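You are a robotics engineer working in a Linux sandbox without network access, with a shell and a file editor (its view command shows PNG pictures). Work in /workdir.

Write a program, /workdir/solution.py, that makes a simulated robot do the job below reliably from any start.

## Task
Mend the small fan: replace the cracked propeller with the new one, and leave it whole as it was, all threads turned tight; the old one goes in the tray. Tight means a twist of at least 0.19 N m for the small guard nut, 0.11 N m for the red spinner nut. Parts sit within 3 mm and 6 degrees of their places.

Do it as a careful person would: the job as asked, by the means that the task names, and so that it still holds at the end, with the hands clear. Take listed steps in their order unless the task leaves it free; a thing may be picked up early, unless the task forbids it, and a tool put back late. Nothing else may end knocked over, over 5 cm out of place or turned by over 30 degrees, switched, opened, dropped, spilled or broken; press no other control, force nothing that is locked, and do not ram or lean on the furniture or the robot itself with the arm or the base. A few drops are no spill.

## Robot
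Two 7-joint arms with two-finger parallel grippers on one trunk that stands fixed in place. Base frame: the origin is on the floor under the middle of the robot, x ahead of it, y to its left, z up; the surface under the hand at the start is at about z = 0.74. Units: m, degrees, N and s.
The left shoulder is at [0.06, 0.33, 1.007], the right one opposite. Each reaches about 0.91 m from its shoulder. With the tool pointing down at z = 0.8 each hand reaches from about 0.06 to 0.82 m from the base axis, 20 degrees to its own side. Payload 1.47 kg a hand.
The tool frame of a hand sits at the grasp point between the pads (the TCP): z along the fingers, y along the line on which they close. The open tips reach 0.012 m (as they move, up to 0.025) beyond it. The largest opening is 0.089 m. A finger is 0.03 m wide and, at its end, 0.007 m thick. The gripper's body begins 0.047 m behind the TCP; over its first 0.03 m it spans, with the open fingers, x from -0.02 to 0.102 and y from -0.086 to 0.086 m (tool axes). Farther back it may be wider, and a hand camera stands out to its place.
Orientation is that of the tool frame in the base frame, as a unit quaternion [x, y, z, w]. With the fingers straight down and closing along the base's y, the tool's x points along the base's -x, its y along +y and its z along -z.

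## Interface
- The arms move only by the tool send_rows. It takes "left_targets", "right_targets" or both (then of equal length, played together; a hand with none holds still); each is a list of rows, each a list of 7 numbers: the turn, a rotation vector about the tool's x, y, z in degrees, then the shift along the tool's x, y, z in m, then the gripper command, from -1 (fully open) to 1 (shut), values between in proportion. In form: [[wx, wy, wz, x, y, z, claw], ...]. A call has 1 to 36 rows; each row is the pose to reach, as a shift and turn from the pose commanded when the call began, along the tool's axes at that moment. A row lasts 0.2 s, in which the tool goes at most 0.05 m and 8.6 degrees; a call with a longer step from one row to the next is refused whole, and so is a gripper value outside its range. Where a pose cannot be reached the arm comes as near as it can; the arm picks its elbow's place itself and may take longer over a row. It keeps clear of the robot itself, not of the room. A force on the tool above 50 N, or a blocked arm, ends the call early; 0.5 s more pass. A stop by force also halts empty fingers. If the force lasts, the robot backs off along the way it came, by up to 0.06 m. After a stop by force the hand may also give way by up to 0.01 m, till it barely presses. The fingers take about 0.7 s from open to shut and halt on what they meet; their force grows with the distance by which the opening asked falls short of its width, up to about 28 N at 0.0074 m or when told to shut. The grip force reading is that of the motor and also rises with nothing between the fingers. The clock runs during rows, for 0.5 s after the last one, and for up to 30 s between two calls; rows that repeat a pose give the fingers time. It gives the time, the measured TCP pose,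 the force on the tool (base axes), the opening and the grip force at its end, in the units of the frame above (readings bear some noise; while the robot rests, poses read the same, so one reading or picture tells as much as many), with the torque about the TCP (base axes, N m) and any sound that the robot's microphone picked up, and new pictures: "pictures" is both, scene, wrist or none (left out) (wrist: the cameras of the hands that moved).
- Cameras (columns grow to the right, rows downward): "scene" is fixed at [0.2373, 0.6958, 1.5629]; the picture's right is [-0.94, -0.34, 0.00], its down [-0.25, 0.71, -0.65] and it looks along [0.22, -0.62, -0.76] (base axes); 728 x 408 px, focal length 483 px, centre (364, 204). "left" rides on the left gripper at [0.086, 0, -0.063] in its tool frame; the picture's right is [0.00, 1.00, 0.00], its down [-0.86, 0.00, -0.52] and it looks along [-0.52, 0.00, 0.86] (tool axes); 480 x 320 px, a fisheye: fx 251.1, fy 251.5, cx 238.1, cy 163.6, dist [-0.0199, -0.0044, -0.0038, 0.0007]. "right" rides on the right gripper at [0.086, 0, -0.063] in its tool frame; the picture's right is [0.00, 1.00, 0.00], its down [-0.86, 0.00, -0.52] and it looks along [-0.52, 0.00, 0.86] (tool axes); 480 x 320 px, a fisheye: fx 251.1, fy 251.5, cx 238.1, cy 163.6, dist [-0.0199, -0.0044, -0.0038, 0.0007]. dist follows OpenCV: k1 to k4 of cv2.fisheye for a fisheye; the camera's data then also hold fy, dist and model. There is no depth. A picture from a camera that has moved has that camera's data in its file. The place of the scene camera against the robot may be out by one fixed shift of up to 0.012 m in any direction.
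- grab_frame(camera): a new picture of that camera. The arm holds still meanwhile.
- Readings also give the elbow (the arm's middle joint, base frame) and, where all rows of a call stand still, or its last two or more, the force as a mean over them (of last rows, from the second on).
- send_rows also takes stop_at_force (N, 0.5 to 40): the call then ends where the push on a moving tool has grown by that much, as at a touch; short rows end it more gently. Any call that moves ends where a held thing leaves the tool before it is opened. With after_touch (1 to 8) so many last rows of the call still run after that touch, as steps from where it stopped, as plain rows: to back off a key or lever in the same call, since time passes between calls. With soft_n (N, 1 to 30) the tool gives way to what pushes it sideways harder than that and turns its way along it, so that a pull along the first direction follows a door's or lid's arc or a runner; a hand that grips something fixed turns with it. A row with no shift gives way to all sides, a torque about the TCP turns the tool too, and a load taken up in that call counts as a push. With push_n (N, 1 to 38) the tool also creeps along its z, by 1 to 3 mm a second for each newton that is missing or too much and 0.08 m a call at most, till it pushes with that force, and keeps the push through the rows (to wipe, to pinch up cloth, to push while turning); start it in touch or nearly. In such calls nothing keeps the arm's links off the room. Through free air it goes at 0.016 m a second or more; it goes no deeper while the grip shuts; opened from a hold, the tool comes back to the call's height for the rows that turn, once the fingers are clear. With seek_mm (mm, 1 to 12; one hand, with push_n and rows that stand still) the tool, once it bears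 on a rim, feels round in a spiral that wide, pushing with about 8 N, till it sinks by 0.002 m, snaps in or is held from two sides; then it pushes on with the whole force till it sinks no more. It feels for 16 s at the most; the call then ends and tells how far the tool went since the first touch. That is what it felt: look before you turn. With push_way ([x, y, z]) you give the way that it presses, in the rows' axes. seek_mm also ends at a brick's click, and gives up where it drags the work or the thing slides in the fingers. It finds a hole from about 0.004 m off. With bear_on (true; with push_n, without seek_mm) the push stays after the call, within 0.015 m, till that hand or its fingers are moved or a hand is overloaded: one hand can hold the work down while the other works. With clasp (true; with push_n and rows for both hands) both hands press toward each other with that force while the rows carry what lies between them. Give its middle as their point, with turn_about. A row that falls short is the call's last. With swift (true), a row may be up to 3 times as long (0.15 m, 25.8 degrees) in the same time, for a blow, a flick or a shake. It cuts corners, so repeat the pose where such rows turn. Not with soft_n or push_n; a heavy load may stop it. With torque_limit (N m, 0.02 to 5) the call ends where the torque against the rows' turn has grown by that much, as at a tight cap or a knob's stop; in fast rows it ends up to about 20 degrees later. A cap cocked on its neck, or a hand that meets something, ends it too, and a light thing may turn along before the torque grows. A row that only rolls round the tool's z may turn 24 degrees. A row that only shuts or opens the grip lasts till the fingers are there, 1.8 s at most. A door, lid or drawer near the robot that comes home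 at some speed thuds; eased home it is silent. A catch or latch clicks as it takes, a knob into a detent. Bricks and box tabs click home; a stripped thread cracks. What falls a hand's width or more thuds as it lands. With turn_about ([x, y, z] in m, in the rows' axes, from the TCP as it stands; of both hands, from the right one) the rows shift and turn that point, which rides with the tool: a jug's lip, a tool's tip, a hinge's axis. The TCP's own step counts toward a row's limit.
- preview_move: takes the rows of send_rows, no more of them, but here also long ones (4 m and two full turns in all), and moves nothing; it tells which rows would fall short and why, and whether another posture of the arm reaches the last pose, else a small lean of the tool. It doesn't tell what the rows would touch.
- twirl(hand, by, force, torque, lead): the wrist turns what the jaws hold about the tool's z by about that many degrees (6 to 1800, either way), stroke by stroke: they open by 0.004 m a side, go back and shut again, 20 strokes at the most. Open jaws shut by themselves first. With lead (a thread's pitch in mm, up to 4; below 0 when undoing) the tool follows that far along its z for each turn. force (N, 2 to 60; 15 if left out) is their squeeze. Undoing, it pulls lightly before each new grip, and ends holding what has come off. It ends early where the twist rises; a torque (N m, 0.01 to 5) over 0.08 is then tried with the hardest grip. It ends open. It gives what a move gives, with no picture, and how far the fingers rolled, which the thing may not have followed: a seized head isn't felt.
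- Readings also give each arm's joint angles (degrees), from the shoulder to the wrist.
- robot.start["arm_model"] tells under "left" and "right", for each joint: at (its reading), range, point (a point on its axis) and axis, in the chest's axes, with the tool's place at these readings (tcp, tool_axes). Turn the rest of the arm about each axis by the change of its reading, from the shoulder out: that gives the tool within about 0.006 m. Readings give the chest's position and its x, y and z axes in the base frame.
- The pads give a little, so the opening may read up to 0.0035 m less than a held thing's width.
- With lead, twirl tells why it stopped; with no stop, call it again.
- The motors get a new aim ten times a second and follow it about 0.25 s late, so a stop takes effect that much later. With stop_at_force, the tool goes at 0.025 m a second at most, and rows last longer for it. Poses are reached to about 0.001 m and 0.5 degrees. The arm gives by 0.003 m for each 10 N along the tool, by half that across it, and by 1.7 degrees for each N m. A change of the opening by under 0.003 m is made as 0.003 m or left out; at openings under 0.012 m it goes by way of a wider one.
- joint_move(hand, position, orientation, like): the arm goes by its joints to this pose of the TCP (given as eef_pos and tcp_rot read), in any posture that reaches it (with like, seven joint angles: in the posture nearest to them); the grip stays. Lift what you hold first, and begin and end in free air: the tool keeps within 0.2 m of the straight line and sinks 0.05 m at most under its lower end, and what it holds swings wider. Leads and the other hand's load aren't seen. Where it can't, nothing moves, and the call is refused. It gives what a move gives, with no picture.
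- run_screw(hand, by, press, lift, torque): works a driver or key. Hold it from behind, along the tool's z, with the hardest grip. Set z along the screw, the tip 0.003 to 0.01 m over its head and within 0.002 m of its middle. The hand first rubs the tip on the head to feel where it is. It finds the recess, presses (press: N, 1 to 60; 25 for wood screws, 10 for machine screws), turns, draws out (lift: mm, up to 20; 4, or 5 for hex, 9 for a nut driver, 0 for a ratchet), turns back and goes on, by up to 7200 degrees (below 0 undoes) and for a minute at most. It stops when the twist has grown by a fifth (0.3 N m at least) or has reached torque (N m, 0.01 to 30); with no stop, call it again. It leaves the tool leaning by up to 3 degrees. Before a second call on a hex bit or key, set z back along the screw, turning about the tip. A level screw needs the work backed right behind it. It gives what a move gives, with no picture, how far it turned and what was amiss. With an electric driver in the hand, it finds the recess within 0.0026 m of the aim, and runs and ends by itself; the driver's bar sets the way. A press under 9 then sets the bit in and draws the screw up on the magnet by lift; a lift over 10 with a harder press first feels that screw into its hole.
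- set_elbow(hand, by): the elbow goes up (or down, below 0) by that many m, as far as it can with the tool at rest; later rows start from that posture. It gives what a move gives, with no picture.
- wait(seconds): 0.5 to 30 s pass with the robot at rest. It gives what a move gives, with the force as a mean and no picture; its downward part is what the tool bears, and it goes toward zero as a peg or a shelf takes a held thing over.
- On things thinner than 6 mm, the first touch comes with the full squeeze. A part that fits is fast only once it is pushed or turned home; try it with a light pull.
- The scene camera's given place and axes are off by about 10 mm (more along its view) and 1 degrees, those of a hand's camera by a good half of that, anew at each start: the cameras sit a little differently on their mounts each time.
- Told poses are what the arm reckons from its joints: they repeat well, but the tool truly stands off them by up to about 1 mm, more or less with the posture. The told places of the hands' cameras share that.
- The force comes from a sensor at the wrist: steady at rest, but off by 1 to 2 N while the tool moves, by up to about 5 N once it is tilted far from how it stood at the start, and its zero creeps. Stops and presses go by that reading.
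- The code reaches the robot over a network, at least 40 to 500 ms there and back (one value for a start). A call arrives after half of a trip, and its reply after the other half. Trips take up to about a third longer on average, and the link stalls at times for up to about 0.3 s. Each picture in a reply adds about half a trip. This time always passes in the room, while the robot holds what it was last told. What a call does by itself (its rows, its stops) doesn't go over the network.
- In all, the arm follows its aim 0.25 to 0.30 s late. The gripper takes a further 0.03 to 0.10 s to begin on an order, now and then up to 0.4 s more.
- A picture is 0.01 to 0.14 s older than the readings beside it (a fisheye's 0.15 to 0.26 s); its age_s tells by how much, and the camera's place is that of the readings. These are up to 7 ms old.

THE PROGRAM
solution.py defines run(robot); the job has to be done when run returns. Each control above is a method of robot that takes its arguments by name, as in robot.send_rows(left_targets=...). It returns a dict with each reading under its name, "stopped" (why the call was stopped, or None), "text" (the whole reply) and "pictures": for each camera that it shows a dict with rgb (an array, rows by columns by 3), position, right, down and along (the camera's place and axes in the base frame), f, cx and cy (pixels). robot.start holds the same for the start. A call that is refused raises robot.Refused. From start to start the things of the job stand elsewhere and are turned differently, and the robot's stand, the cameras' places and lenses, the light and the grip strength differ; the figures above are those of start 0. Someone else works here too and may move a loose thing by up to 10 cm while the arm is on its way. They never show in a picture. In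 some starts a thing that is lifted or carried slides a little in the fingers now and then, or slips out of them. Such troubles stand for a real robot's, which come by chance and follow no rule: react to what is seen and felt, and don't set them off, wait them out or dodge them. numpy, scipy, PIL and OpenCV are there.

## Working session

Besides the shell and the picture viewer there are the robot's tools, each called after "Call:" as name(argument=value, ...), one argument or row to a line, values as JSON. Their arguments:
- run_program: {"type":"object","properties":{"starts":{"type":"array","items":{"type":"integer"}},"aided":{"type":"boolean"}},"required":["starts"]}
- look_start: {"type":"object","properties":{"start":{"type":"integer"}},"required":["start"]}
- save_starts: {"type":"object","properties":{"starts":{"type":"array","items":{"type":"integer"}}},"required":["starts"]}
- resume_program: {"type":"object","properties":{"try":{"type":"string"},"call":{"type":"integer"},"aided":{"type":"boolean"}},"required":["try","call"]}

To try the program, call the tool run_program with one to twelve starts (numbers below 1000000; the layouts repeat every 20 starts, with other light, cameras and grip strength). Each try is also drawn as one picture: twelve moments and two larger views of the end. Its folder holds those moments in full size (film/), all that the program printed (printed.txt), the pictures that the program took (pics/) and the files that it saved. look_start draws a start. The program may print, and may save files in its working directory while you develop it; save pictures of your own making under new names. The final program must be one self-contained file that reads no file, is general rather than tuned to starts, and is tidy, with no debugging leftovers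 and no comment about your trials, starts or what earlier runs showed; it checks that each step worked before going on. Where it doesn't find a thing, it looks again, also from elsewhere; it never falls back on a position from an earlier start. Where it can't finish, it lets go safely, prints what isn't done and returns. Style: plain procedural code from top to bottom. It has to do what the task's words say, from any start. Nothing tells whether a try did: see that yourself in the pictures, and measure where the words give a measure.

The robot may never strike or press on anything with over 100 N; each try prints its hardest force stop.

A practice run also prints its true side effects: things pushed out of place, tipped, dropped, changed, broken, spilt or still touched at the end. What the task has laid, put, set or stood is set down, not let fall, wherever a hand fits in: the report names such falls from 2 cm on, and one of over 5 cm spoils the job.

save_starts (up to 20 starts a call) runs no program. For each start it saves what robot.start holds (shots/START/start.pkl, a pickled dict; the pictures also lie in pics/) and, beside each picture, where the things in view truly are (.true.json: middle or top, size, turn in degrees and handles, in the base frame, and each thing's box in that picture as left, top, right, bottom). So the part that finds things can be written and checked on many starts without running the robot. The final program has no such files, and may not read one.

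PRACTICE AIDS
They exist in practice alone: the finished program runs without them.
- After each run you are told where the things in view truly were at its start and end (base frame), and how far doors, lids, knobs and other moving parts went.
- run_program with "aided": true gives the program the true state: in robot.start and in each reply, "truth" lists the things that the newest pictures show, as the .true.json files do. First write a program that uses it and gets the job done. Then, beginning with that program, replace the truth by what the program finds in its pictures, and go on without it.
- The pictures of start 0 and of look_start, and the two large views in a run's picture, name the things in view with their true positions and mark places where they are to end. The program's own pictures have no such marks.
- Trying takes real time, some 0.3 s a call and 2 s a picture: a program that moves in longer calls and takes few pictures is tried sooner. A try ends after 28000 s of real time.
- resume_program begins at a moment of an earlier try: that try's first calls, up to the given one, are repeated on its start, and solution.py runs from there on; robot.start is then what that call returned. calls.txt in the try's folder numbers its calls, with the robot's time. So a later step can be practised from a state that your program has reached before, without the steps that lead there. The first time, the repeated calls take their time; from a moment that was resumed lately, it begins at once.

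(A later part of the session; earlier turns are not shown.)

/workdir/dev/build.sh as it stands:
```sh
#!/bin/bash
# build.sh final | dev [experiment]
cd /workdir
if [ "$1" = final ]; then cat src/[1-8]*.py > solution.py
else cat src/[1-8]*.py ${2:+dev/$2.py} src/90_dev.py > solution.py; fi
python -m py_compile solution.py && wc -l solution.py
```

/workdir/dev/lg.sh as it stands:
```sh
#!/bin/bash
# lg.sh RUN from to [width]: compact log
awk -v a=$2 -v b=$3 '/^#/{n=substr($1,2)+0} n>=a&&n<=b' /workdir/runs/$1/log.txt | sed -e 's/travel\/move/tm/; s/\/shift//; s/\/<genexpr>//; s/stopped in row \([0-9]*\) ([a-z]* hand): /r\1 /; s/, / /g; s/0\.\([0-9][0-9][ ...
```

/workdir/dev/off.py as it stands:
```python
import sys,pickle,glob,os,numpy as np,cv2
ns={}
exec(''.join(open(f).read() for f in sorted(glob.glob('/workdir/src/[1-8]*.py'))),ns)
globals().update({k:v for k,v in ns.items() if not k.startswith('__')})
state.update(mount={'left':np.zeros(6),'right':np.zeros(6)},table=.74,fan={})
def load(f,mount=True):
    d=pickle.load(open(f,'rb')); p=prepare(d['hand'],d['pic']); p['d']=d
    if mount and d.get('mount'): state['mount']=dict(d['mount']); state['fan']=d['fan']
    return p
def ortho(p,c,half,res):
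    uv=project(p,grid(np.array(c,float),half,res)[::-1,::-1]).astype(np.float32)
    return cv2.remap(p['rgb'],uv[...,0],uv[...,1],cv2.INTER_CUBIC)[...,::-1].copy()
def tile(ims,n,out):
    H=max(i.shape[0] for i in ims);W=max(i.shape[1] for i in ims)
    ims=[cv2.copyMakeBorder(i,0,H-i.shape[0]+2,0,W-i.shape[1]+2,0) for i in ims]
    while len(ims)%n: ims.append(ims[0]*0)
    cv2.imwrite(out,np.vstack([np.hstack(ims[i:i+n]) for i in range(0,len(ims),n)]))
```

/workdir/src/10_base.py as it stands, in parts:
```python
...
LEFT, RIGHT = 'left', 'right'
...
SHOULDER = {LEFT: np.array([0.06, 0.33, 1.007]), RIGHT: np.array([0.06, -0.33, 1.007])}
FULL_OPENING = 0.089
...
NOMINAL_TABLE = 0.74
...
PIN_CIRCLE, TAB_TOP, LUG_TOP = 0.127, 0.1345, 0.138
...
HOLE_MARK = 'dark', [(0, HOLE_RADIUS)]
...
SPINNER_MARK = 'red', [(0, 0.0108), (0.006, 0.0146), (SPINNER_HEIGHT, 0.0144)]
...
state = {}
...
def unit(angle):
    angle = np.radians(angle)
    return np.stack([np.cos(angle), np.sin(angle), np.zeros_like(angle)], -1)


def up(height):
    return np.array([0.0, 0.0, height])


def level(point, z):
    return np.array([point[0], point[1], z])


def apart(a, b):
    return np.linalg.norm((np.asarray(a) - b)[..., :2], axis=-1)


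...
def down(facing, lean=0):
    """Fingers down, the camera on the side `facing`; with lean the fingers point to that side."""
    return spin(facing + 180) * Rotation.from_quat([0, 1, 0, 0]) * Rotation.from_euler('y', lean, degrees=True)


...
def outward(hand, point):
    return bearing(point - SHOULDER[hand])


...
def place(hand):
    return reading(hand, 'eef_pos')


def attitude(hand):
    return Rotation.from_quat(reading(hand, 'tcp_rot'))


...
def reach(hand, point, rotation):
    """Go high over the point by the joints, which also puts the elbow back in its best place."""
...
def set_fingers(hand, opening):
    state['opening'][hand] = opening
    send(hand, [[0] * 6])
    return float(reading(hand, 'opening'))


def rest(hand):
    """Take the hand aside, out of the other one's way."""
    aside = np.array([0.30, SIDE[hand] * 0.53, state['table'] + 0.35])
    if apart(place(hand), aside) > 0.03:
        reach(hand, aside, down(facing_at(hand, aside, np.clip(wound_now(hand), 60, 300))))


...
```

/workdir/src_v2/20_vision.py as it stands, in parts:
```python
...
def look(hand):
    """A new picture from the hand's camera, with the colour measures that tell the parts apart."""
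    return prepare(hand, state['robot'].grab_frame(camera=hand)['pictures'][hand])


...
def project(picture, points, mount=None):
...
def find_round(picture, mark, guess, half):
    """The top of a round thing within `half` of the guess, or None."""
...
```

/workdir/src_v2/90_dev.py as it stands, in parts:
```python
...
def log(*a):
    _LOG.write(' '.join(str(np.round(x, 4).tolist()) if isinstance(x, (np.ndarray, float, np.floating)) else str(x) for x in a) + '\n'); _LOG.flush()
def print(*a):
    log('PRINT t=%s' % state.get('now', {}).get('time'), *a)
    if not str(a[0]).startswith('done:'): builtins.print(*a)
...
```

```bash
cd /workdir && dev/lg.sh 023_start40 246 263 190 | awk '{print $1,$5,$6,$7,$13,$14,$15,$NF}' | tr '\n' ';'; echo; echo; dev/lg.sh 023_start42 307 325 170 | awk '{print $1,$5,$6,$7,$13,$14,$15,$NF}' | tr '\n' ';'; echo; for s in 42 44 47 50 54 55; do grep "fit_spinner/feel_into" runs/023_start$s/log.txt | sed 's/.* p \[/[/; s/fac.*F/F/; s/Tz.*J [-0-9 ]*//; s/stopped in row//; s/(right hand)://' | tr '\n' ';'; echo; done; python - <<'E'
import sys; sys.path.insert(0,'dev')
from off import *
p=load('runs/023_start40/p041.pkl'); print(state['fan'],state['mount']['right'].round(4),[t for t in p['d']['truth'] if 'spinner' in t['name']])
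top=find_round(p,SPINNER_MARK,np.array([.265,-.175,.758]),.012); print(top)
a=ortho(p,top,.03,.00015)
p=load('runs/023_start42/p046.pkl'); print(state['fan'],[t for t in p['d']['truth'] if 'pin' in t['name'].split() or 'front' in t['name']], p['d']['r']['right_eef_pos'])
m=state['fan']['right']+PIN_CIRCLE*unit(240)+up(TAB_TOP); print(m,find_round(p,HOLE_MARK,m,.006))
b=ortho(p,m,.03,.00015)
tile([a,b,p['rgb'][...,::-1].copy()],3,'v/a.png')
E
```

```text
#246 [.4552 -.0684 .9282] [1.1 0.0 0.5] TOUCH'];#247 [.453 -.0699 .9299] [-0.1 -0.7 0.3] TOUCH'];#248 [.4553 -.0689 .9286] [0.2 -0.1 0.7] TOUCH'];#249 [.4553 -.0672 .9286] [0.3 -1.3 0.1] TOUCH'];#250 [.4525 -.0717 .9301] [0.1 -0.5 0.3] TOUCH'];#251 [.4552 -.0675 .9283] [0.1 -1.4 0.4] TOUCH'];#252 [.4554 -.0674 .9282] [0.2 -0.8 0.1] TOUCH'];#253 [.452 -.0697 .9301] [-0.2 -1.0 0.5] TOUCH'];#254 [.4551 -.0712 .9299] [0.2 -0.6 0.2] TOUCH'];#255 [.4564 -.0639 0.93] [0.0 -0.5 0.5] TOUCH'];#256 [.4523 -.0738 .9299] [0.3 -0.5 0.5] TOUCH'];#257 [.4521 -.0675 0.93] [0.3 -0.8 0.5] TOUCH'];#258 [.4568 -0.07 .9301] [-0.1 -0.5 0.6] TOUCH'];#259 [.4548 -.0668 .929] [0.3 -1.3 0.5] TOUCH'];#260 [.4559 -.0662 .9293] [0.3 -1.1 0.3] TOUCH'];#261 [.4526 -.0711 .9299] [0.1 -0.7 0.6] TOUCH'];#262 [.4538 -.0716 .9299] [0.0 -0.8 0.5] TOUCH'];#263 [.4532 -.072 .9499] [0.2 -0.6 0.0] .0284;Traceback last):      last):;File in run     run;_real_run(_Proxy(robot))       _real_run(_Proxy(robot));~~~~~~~~~^^^^^^^^^^^^^^^       ~~~~~~~~~^^^^^^^^^^^^^^^;File in run     run;step(*arguments)       step(*arguments);~~~~^^^^^^^^^^^^       ~~~~^^^^^^^^^^^^;File in fit_spinner     fit_spinner;feel_into(hand .007)      .007);~~~~~~~~~^^^^^^^^^^^^^^^^^^^^^^^^^^^^^^^^^^^^^^^^^^^^^^^^^^^^       ~~~~~~~~~^^^^^^^^^^^^^^^^^^^^^^^^^^^^^^^^^^^^^^^^^^^^^^^^^^^^;File in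 feel_into     feel_into;raise not felt')     felt');<run_path>.Trouble: not felt     felt;       ;

#307 [.4899 -.0354 .9111] [-2.2 -0.7 0.8] TOUCH'];#308 [.4898 -.0353 .9101] [-0.1 -0.4 0.2] TOUCH'];#309 [.4902 -.0346 .9111] [-2.0 -0.3 0.9] TOUCH'];#310 [.4903 -.0341 .9108] [-0.1 -1.2 0.0] TOUCH'];#311 [.4888 -.0379 .9122] [-0.5 -0.1 0.9] TOUCH'];#312 [.4916 -.0307 .9121] [-0.6 0.1 0.7] TOUCH'];#313 [.4897 -.0373 .9121] [-0.4 -0.4 0.8] TOUCH'];#314 [.4879 -.0354 .9122] [-0.4 -0.3 0.7] TOUCH'];#315 [.4922 -.0338 .9116] [-0.2 -0.3 0.1] TOUCH'];#316 [.4899 -.033 .9114] [-0.5 -0.2 0.3] TOUCH'];#317 [.4876 -.0393 .9123] [-0.3 -0.3 0.7] TOUCH'];#318 [.493 -.0301 .9122] [-0.3 -0.2 0.6] TOUCH'];#319 [.4904 -.0347 .9109] [-1.6 1.7 -0.1] TOUCH'];#320 [.4899 -.035 .9107] [0.3 0.1 0.5] TOUCH'];#321 [.489 -.0373 .9119] [-0.8 0.0 0.9] TOUCH'];#322 [.4872 -.0369 .912] [-0.5 -0.1 0.8] TOUCH'];#323 [.4925 -.0336 .9122] [-0.5 -0.5 1.2] TOUCH'];#324 [.4905 -.0311 .9123] [-0.3 -0.1 1.2] TOUCH'];#325 [.4907 -.0308 .932] [-0.4 0.0 0.0] .0148;Traceback last):      last):;File in run     run;_real_run(_Proxy(robot))       _real_run(_Proxy(robot));~~~~~~~~~^^^^^^^^^^^^^^^       ~~~~~~~~~^^^^^^^^^^^^^^^;File in run     run;step(*arguments)       step(*arguments);~~~~^^^^^^^^^^^^       ~~~~^^^^^^^^^^^^;File in fit_pin     fit_pin;insert_pin(hand rotation 0.6)     0.6);~~~~~~~~~~^^^^^^^^^^^^^^^^^^^^^^^^^^^^^^^^^^^^^^^^^^^^^^^^^       ~~~~~~~~~~^^^^^^^^^^^^^^^^^^^^^^^^^^^^^^^^^^^^^^^^^^^^^^^^^;File in insert_pin     insert_pin;feel_into(hand       .006);~~~~~~~~~^^^^^^^^^^^^^^^^^^       ~~~~~~~~~^^^^^^^^^^^^^^^^^^;File in feel_into     feel_into;raise not felt')     felt');<run_path>.Trouble: not felt     felt;       ;
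[0.5553, 0.0785, 0.9334] F [0.1, 0.0, 0.4] ;[0.5555, 0.0782, 0.924] F [0.3, -0.2, 0.9] [' 12  TOUCH'];
[0.5563, -0.0701, 0.9315] F [-0.4, 0.5, 0.6] ;[0.5559, -0.069, 0.9278] F [-0.6, 0.2, 0.7] [' 9  TOUCH'];[0.5574, -0.0686, 0.9287] F [-0.4, 0.3, 1.0] [' 8  TOUCH'];[0.555, -0.0701, 0.923] F [0.2, 0.3, 0.8] [' 11  TOUCH'];
[0.6047, 0.0295, 0.9323] F [-0.2, 0.3, 0.1] ;[0.6053, 0.0304, 0.9232] F [0.3, 0.1, 0.4] [' 13  TOUCH'];
[0.4551, 0.0296, 0.9324] F [-0.1, 0.5, -0.3] ;[0.4547, 0.0295, 0.9229] F [0.1, 0.4, -0.4] [' 13  TOUCH'];
[0.4554, -0.1178, 0.9316] F [0.2, -0.7, -0.3] ;[0.456, -0.1188, 0.9246] F [-0.6, -0.9, -0.1] [' 11  TOUCH'];[0.4562, -0.1178, 0.9247] F [-0.1, -0.6, 0.2] [' 12  TOUCH'];[0.4543, -0.1199, 0.9231] F [-0.1, -0.9, -0.3] [' 15  TOUCH'];
[0.606, 0.0297, 0.9331] F [-0.5, -0.8, -0.5] ;[0.6058, 0.0289, 0.9272] F [-1.0, -0.7, -0.4] [' 10  TOUCH'];[0.6069, 0.0303, 0.9286] F [-0.5, -0.3, -0.2] [' 11  TOUCH'];[0.605, 0.0285, 0.926] F [-0.8, -0.6, -0.6] [' 12  TOUCH'];[0.6079, 0.031, 0.9284] F [-0.6, -1.1, -0.1] [' 13  TOUCH'];[0.6047, 0.0279, 0.9266] F [-0.4, 0.8, 0.3] [' 14  TOUCH'];[0.6049, 0.0285, 0.9227] F [0.3, -0.8, -0.6] [' 14  TOUCH'];
{'right': array([ 0.45407901, -0.06944579,  0.73969619]), 'left': array([ 0.45382767, -0.06934393,  0.73881632])} [-0.0009  0.0051  0.001   0.0214 -0.0085 -0.0041] [{'name': 'red spinner nut', 'centre': [0.266, -0.175, 0.749], 'size': [0.029, 0.03, 0.018], 'yaw': 54.0, 'tilt': 0, 'foot_top_z': [0.74, 0.758]}]
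[ 0.26569958 -0.17550314  0.758     ]
{'right': array([0.55556386, 0.07881411, 0.73960649]), 'left': array([0.55481312, 0.07884621, 0.74001336])} [{'name': 'small front guard', 'centre': [0.565, 0.08, 0.9], 'size': [0.246, 0.254, 0.06], 'yaw': -90.0, 'tilt': 0, 'foot_top_z': [0.87, 0.93]}, {'name': 'black guard pin', 'centre': [0.394, -0.103, 0.757], 'size': [0.015, 0.015, 0.026], 'yaw': 159.0, 'tilt': 0, 'foot_top_z': [0.744, 0.77]}, {'name': 'black guard pin', 'centre': [0.395, -0.135, 0.757], 'size': [0.015, 0.015, 0.026], 'yaw': -122.0, 'tilt': 0, 'foot_top_z': [0.744, 0.77]}, {'name': 'black guard pin', 'centre': [0.493, -0.03, 0.915], 'size': [0.015, 0.015, 0.026], 'yaw': -87.0, 'tilt': 0, 'foot_top_z': [0.902, 0.927]}] [0.4909, -0.0348, 0.9401]
[ 0.49206386 -0.03117112  0.87410649] [ 0.49135649 -0.03199282  0.87410649]
```

View /workdir/v/a.png

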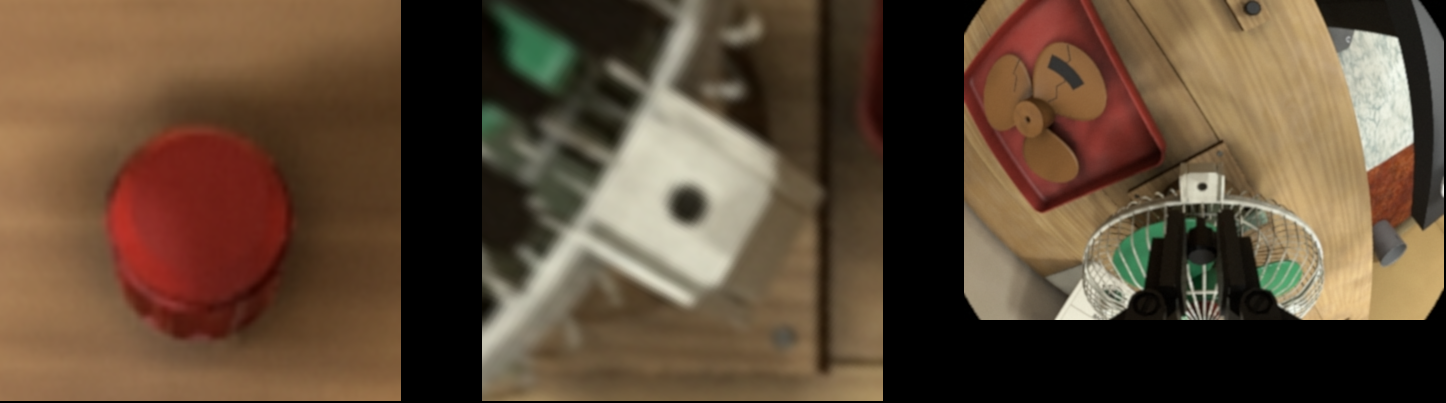

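```bash
cd /workdir && grep -h LEAN runs/022*/log.txt | cut -c1-120; cat > dev/x5.py <<'E'
def init(robot):
    state.clear()
    state.update(robot=robot, now=robot.start, table=NOMINAL_TABLE, fan={}, at={},
                 opening={LEFT: FULL_OPENING, RIGHT: FULL_OPENING}, mount={LEFT: np.zeros(6), RIGHT: np.zeros(6)})
def experiment(robot):
    init(robot)
    set_fingers(RIGHT,0.03)
    r=robot.joint_move(hand=LEFT,position=[.42,.2,1.2],orientation=down(90,-59).as_quat().tolist()); state['now']=r
    for f in (0,90,45):
        reach(RIGHT,np.array([.42,-.17,1.06]),down(f)); log(place(RIGHT)); look(LEFT)
    rest(LEFT)
    reach(RIGHT,np.array([.42,-.33,1.06]),down(0))
    here,back=place(RIGHT),attitude(RIGHT).inv()
    first=True
    for x in (.3,.4,.5,.6,.7):
        for y in (-.05,-.2,-.35,-.5,-.65):
            p=np.array([x,y,.765]); out=[]
            for rel in (-150,-120,-90,-60,-30,0,30,60,90,120,150):
                f=outward(RIGHT,p)+rel
                poses=[(level(p,1.0),down(f/2)),(level(p,1.0),down(f)),(level(p,.86),down(f,68)),(p,down(f,68)),(level(p,.86),down(f,68)),(level(p,.8),down(f,-22))]
                rows=[[*map(float,(back*q).as_rotvec(degrees=True)),*map(float,back.apply(a-here)),1] for a,q in poses]
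                try: t=robot.r.preview_move(right_targets=rows)['text']
                except robot.Refused as e: t='REF '+str(e)
                if x==.4 and y==-.35: log(rel,t[:400])
                import re
                out.append('%4s'%(''.join(sorted(set(re.findall(r'row (\d)',t)))) or '.'))
            log('MAP %.2f %.2f d=%.2f'%(x,y,apart(p,SHOULDER[RIGHT])),' '.join(out))
E
dev/build.sh dev x5
```

```text
LEAN 0 0.0265 [-33.1, 6.2, -3.0, 149.5, 0.6, 24.4, -106.8]
LEAN 30 0.0306 [-34.8, 15.4, -13.8, 135.7, 38.6, 52.1, -149.0]
LEAN 45 0.0297 [-40.5, 24.5, -15.5, 127.0, 44.5, 68.8, -158.1]
LEAN 60 0.0268 [-47.6, 35.5, -13.8, 117.4, 47.6, 84.2, -163.1]
LEAN 68 0.0244 [-50.3, 41.6, -13.4, 112.6, 49.5, 92.0, -165.5]
1206 solution.py
```

Call:
run_program(
  starts=[47],
  aided=true,
)

```text
start 47: the program ran to its end; ended at 81 s after 285 calls; force stops 0; side effects: none; picture: runs/024_start47/film.png
truly, at the start (base frame, m): new propeller middle [0.532, 0.327, 0.757], turned -2.0 degrees; small front guard middle [0.615, 0.03, 0.9], turned -90.0 degrees; small rear guard middle [0.615, 0.03, 0.855], turned -90.0 degrees; small guard nut middle [0.605, 0.03, 0.842], turned -90.0 degrees; red spinner nut middle [0.605, 0.03, 0.9], turned -90.0 degrees; black guard pin middle [0.732, 0.03, 0.876], turned -90.0 degrees; black guard pin middle [0.541, 0.14, 0.876], turned -90.0 degrees; black guard pin middle [0.542, -0.08, 0.876], turned -90.0 degrees; cracked propeller middle [0.605, 0.02, 0.874], turned -90.0 degrees; guard scrap top [0.666, -0.316, 0.744], turned -116.0 degrees
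truly, at the end (base frame, m): new propeller middle [0.532, 0.327, 0.757], turned -2.0 degrees; small front guard middle [0.615, 0.03, 0.9], turned -90.0 degrees; small rear guard middle [0.615, 0.03, 0.855], turned -90.0 degrees; small guard nut middle [0.605, 0.03, 0.842], turned -90.0 degrees; red spinner nut middle [0.605, 0.03, 0.9], turned -90.0 degrees; black guard pin middle [0.732, 0.03, 0.876], turned -90.0 degrees; black guard pin middle [0.541, 0.14, 0.876], turned -90.0 degrees; black guard pin middle [0.542, -0.08, 0.876], turned -90.0 degrees; cracked propeller middle [0.605, 0.02, 0.874], turned -90.0 degrees; guard scrap top [0.666, -0.316, 0.744], turned -116.0 degrees; tray middle [0.666, -0.316, 0.755], turned -116.0 degrees; rubber cord bush middle [0.535, 0.72, 0.755], turned -90.0 degrees
```

```bash
cd /workdir && grep -E "^-?[0-9]+ " runs/024_start47/log.txt | cut -c1-300 | head -11; grep MAP runs/024_start47/log.txt; python - <<'E'
import sys; sys.path.insert(0,'dev')
from off import *
ims=[]
for k in (1,2):
    p=load(f'runs/024_start47/p00{k}.pkl'); t=np.array(p['d']['r']['right_eef_pos'])
    u,v=np.meshgrid(np.arange(.16,-.16,-.0006),np.arange(.34,-.04,-.0006))
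    pts=t+np.stack([u,0*u,v],-1); uv=project(p,pts).astype(np.float32)
    im=cv2.remap(p['rgb'],uv[...,0],uv[...,1],cv2.INTER_CUBIC)[...,::-1].copy()
    for a in np.arange(-.15,.16,.05): cv2.line(im,(int((.16-a)/.0006),0),(int((.16-a)/.0006),700),(0,255,255),1)
    for a in np.arange(0,.34,.05): cv2.line(im,(0,int((.34-a)/.0006)),(700,int((.34-a)/.0006)),(0,255,255),1)
    ims.append(im)
tile(ims,2,'v/a.png')
E
```

```text
-150 every row is in reach
-120 every row is in reach
-90 every row is in reach
-60 every row is in reach
-30 every row is in reach
0 right hand would fall short: row 3, 4, 5 (row 3: joint 4, 5 at its end (1 is at the shoulder); short by 0.005 m and 2.0 degrees; another posture of the arm reaches the last pose)
30 every row is in reach
60 every row is in reach
90 every row is in reach
120 every row is in reach
150 every row is in reach
MAP 0.30 -0.05 d=0.37    .    .    .    .    .    4    .    .    .    .    .
MAP 0.30 -0.20 d=0.27    .    .    .    .    3    3    3    .    .    .    .
MAP 0.30 -0.35 d=0.24    6    .    .    .    3    3    3    .    .    .    6
MAP 0.30 -0.50 d=0.29    .    .    .    .    3    3    3    .    .    .    .
MAP 0.30 -0.65 d=0.40    .    .    .    .    .    .    .    .    .    .    .
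MAP 0.40 -0.05 d=0.44    .    .    .    .    .    .    .    .    .    .    6
MAP 0.40 -0.20 d=0.36    .    .    .    .    .    3    .    .    .    .    .
MAP 0.40 -0.35 d=0.34    .    .    .    .    .    3    .    .    .    .    .
MAP 0.40 -0.50 d=0.38    .    .    .    .    .    4    .    .    .    .    .
MAP 0.40 -0.65 d=0.47    3    .    .    .    .    .    .    .    .    .    .
MAP 0.50 -0.05 d=0.52    3    .    .    .    .    .    .    .    .    .    3
MAP 0.50 -0.20 d=0.46    .    .    .    .    .    .    .    .    .    .    .
MAP 0.50 -0.35 d=0.44    .    .    .    .    .    .    .    .    .    .    .
MAP 0.50 -0.50 d=0.47    .    .    .    .    .    .    .    .    .    .    .
MAP 0.50 -0.65 d=0.54    3    .    .    .    .    .    .    .    .    .    3
MAP 0.60 -0.05 d=0.61    3    3    .    .    .    .    .    .    .    3    3
MAP 0.60 -0.20 d=0.56    3    4    .    .    .    .    .    .    .    4    3
MAP 0.60 -0.35 d=0.54    3    .    .    .    .    .    .    .    .    .    3
MAP 0.60 -0.50 d=0.57    3    3    .    .    .    .    .    .    .    3    3
MAP 0.60 -0.65 d=0.63    2    3    .    .    .    .    .    .    .    3    3
MAP 0.70 -0.05 d=0.70    1    1    1    1    1    1    1    1    1    1    1
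MAP 0.70 -0.20 d=0.65    3    3    .    .    6    6    6    .    .    3    3
MAP 0.70 -0.35 d=0.64    3    3    .    .    .    6    .    .    .    3    3
MAP 0.70 -0.50 d=0.66    3    3    .    .    6    6    6    .    .    3    3
MAP 0.70 -0.65 d=0.72    1    1    1    1    1    1    1    1    1    1    1
```

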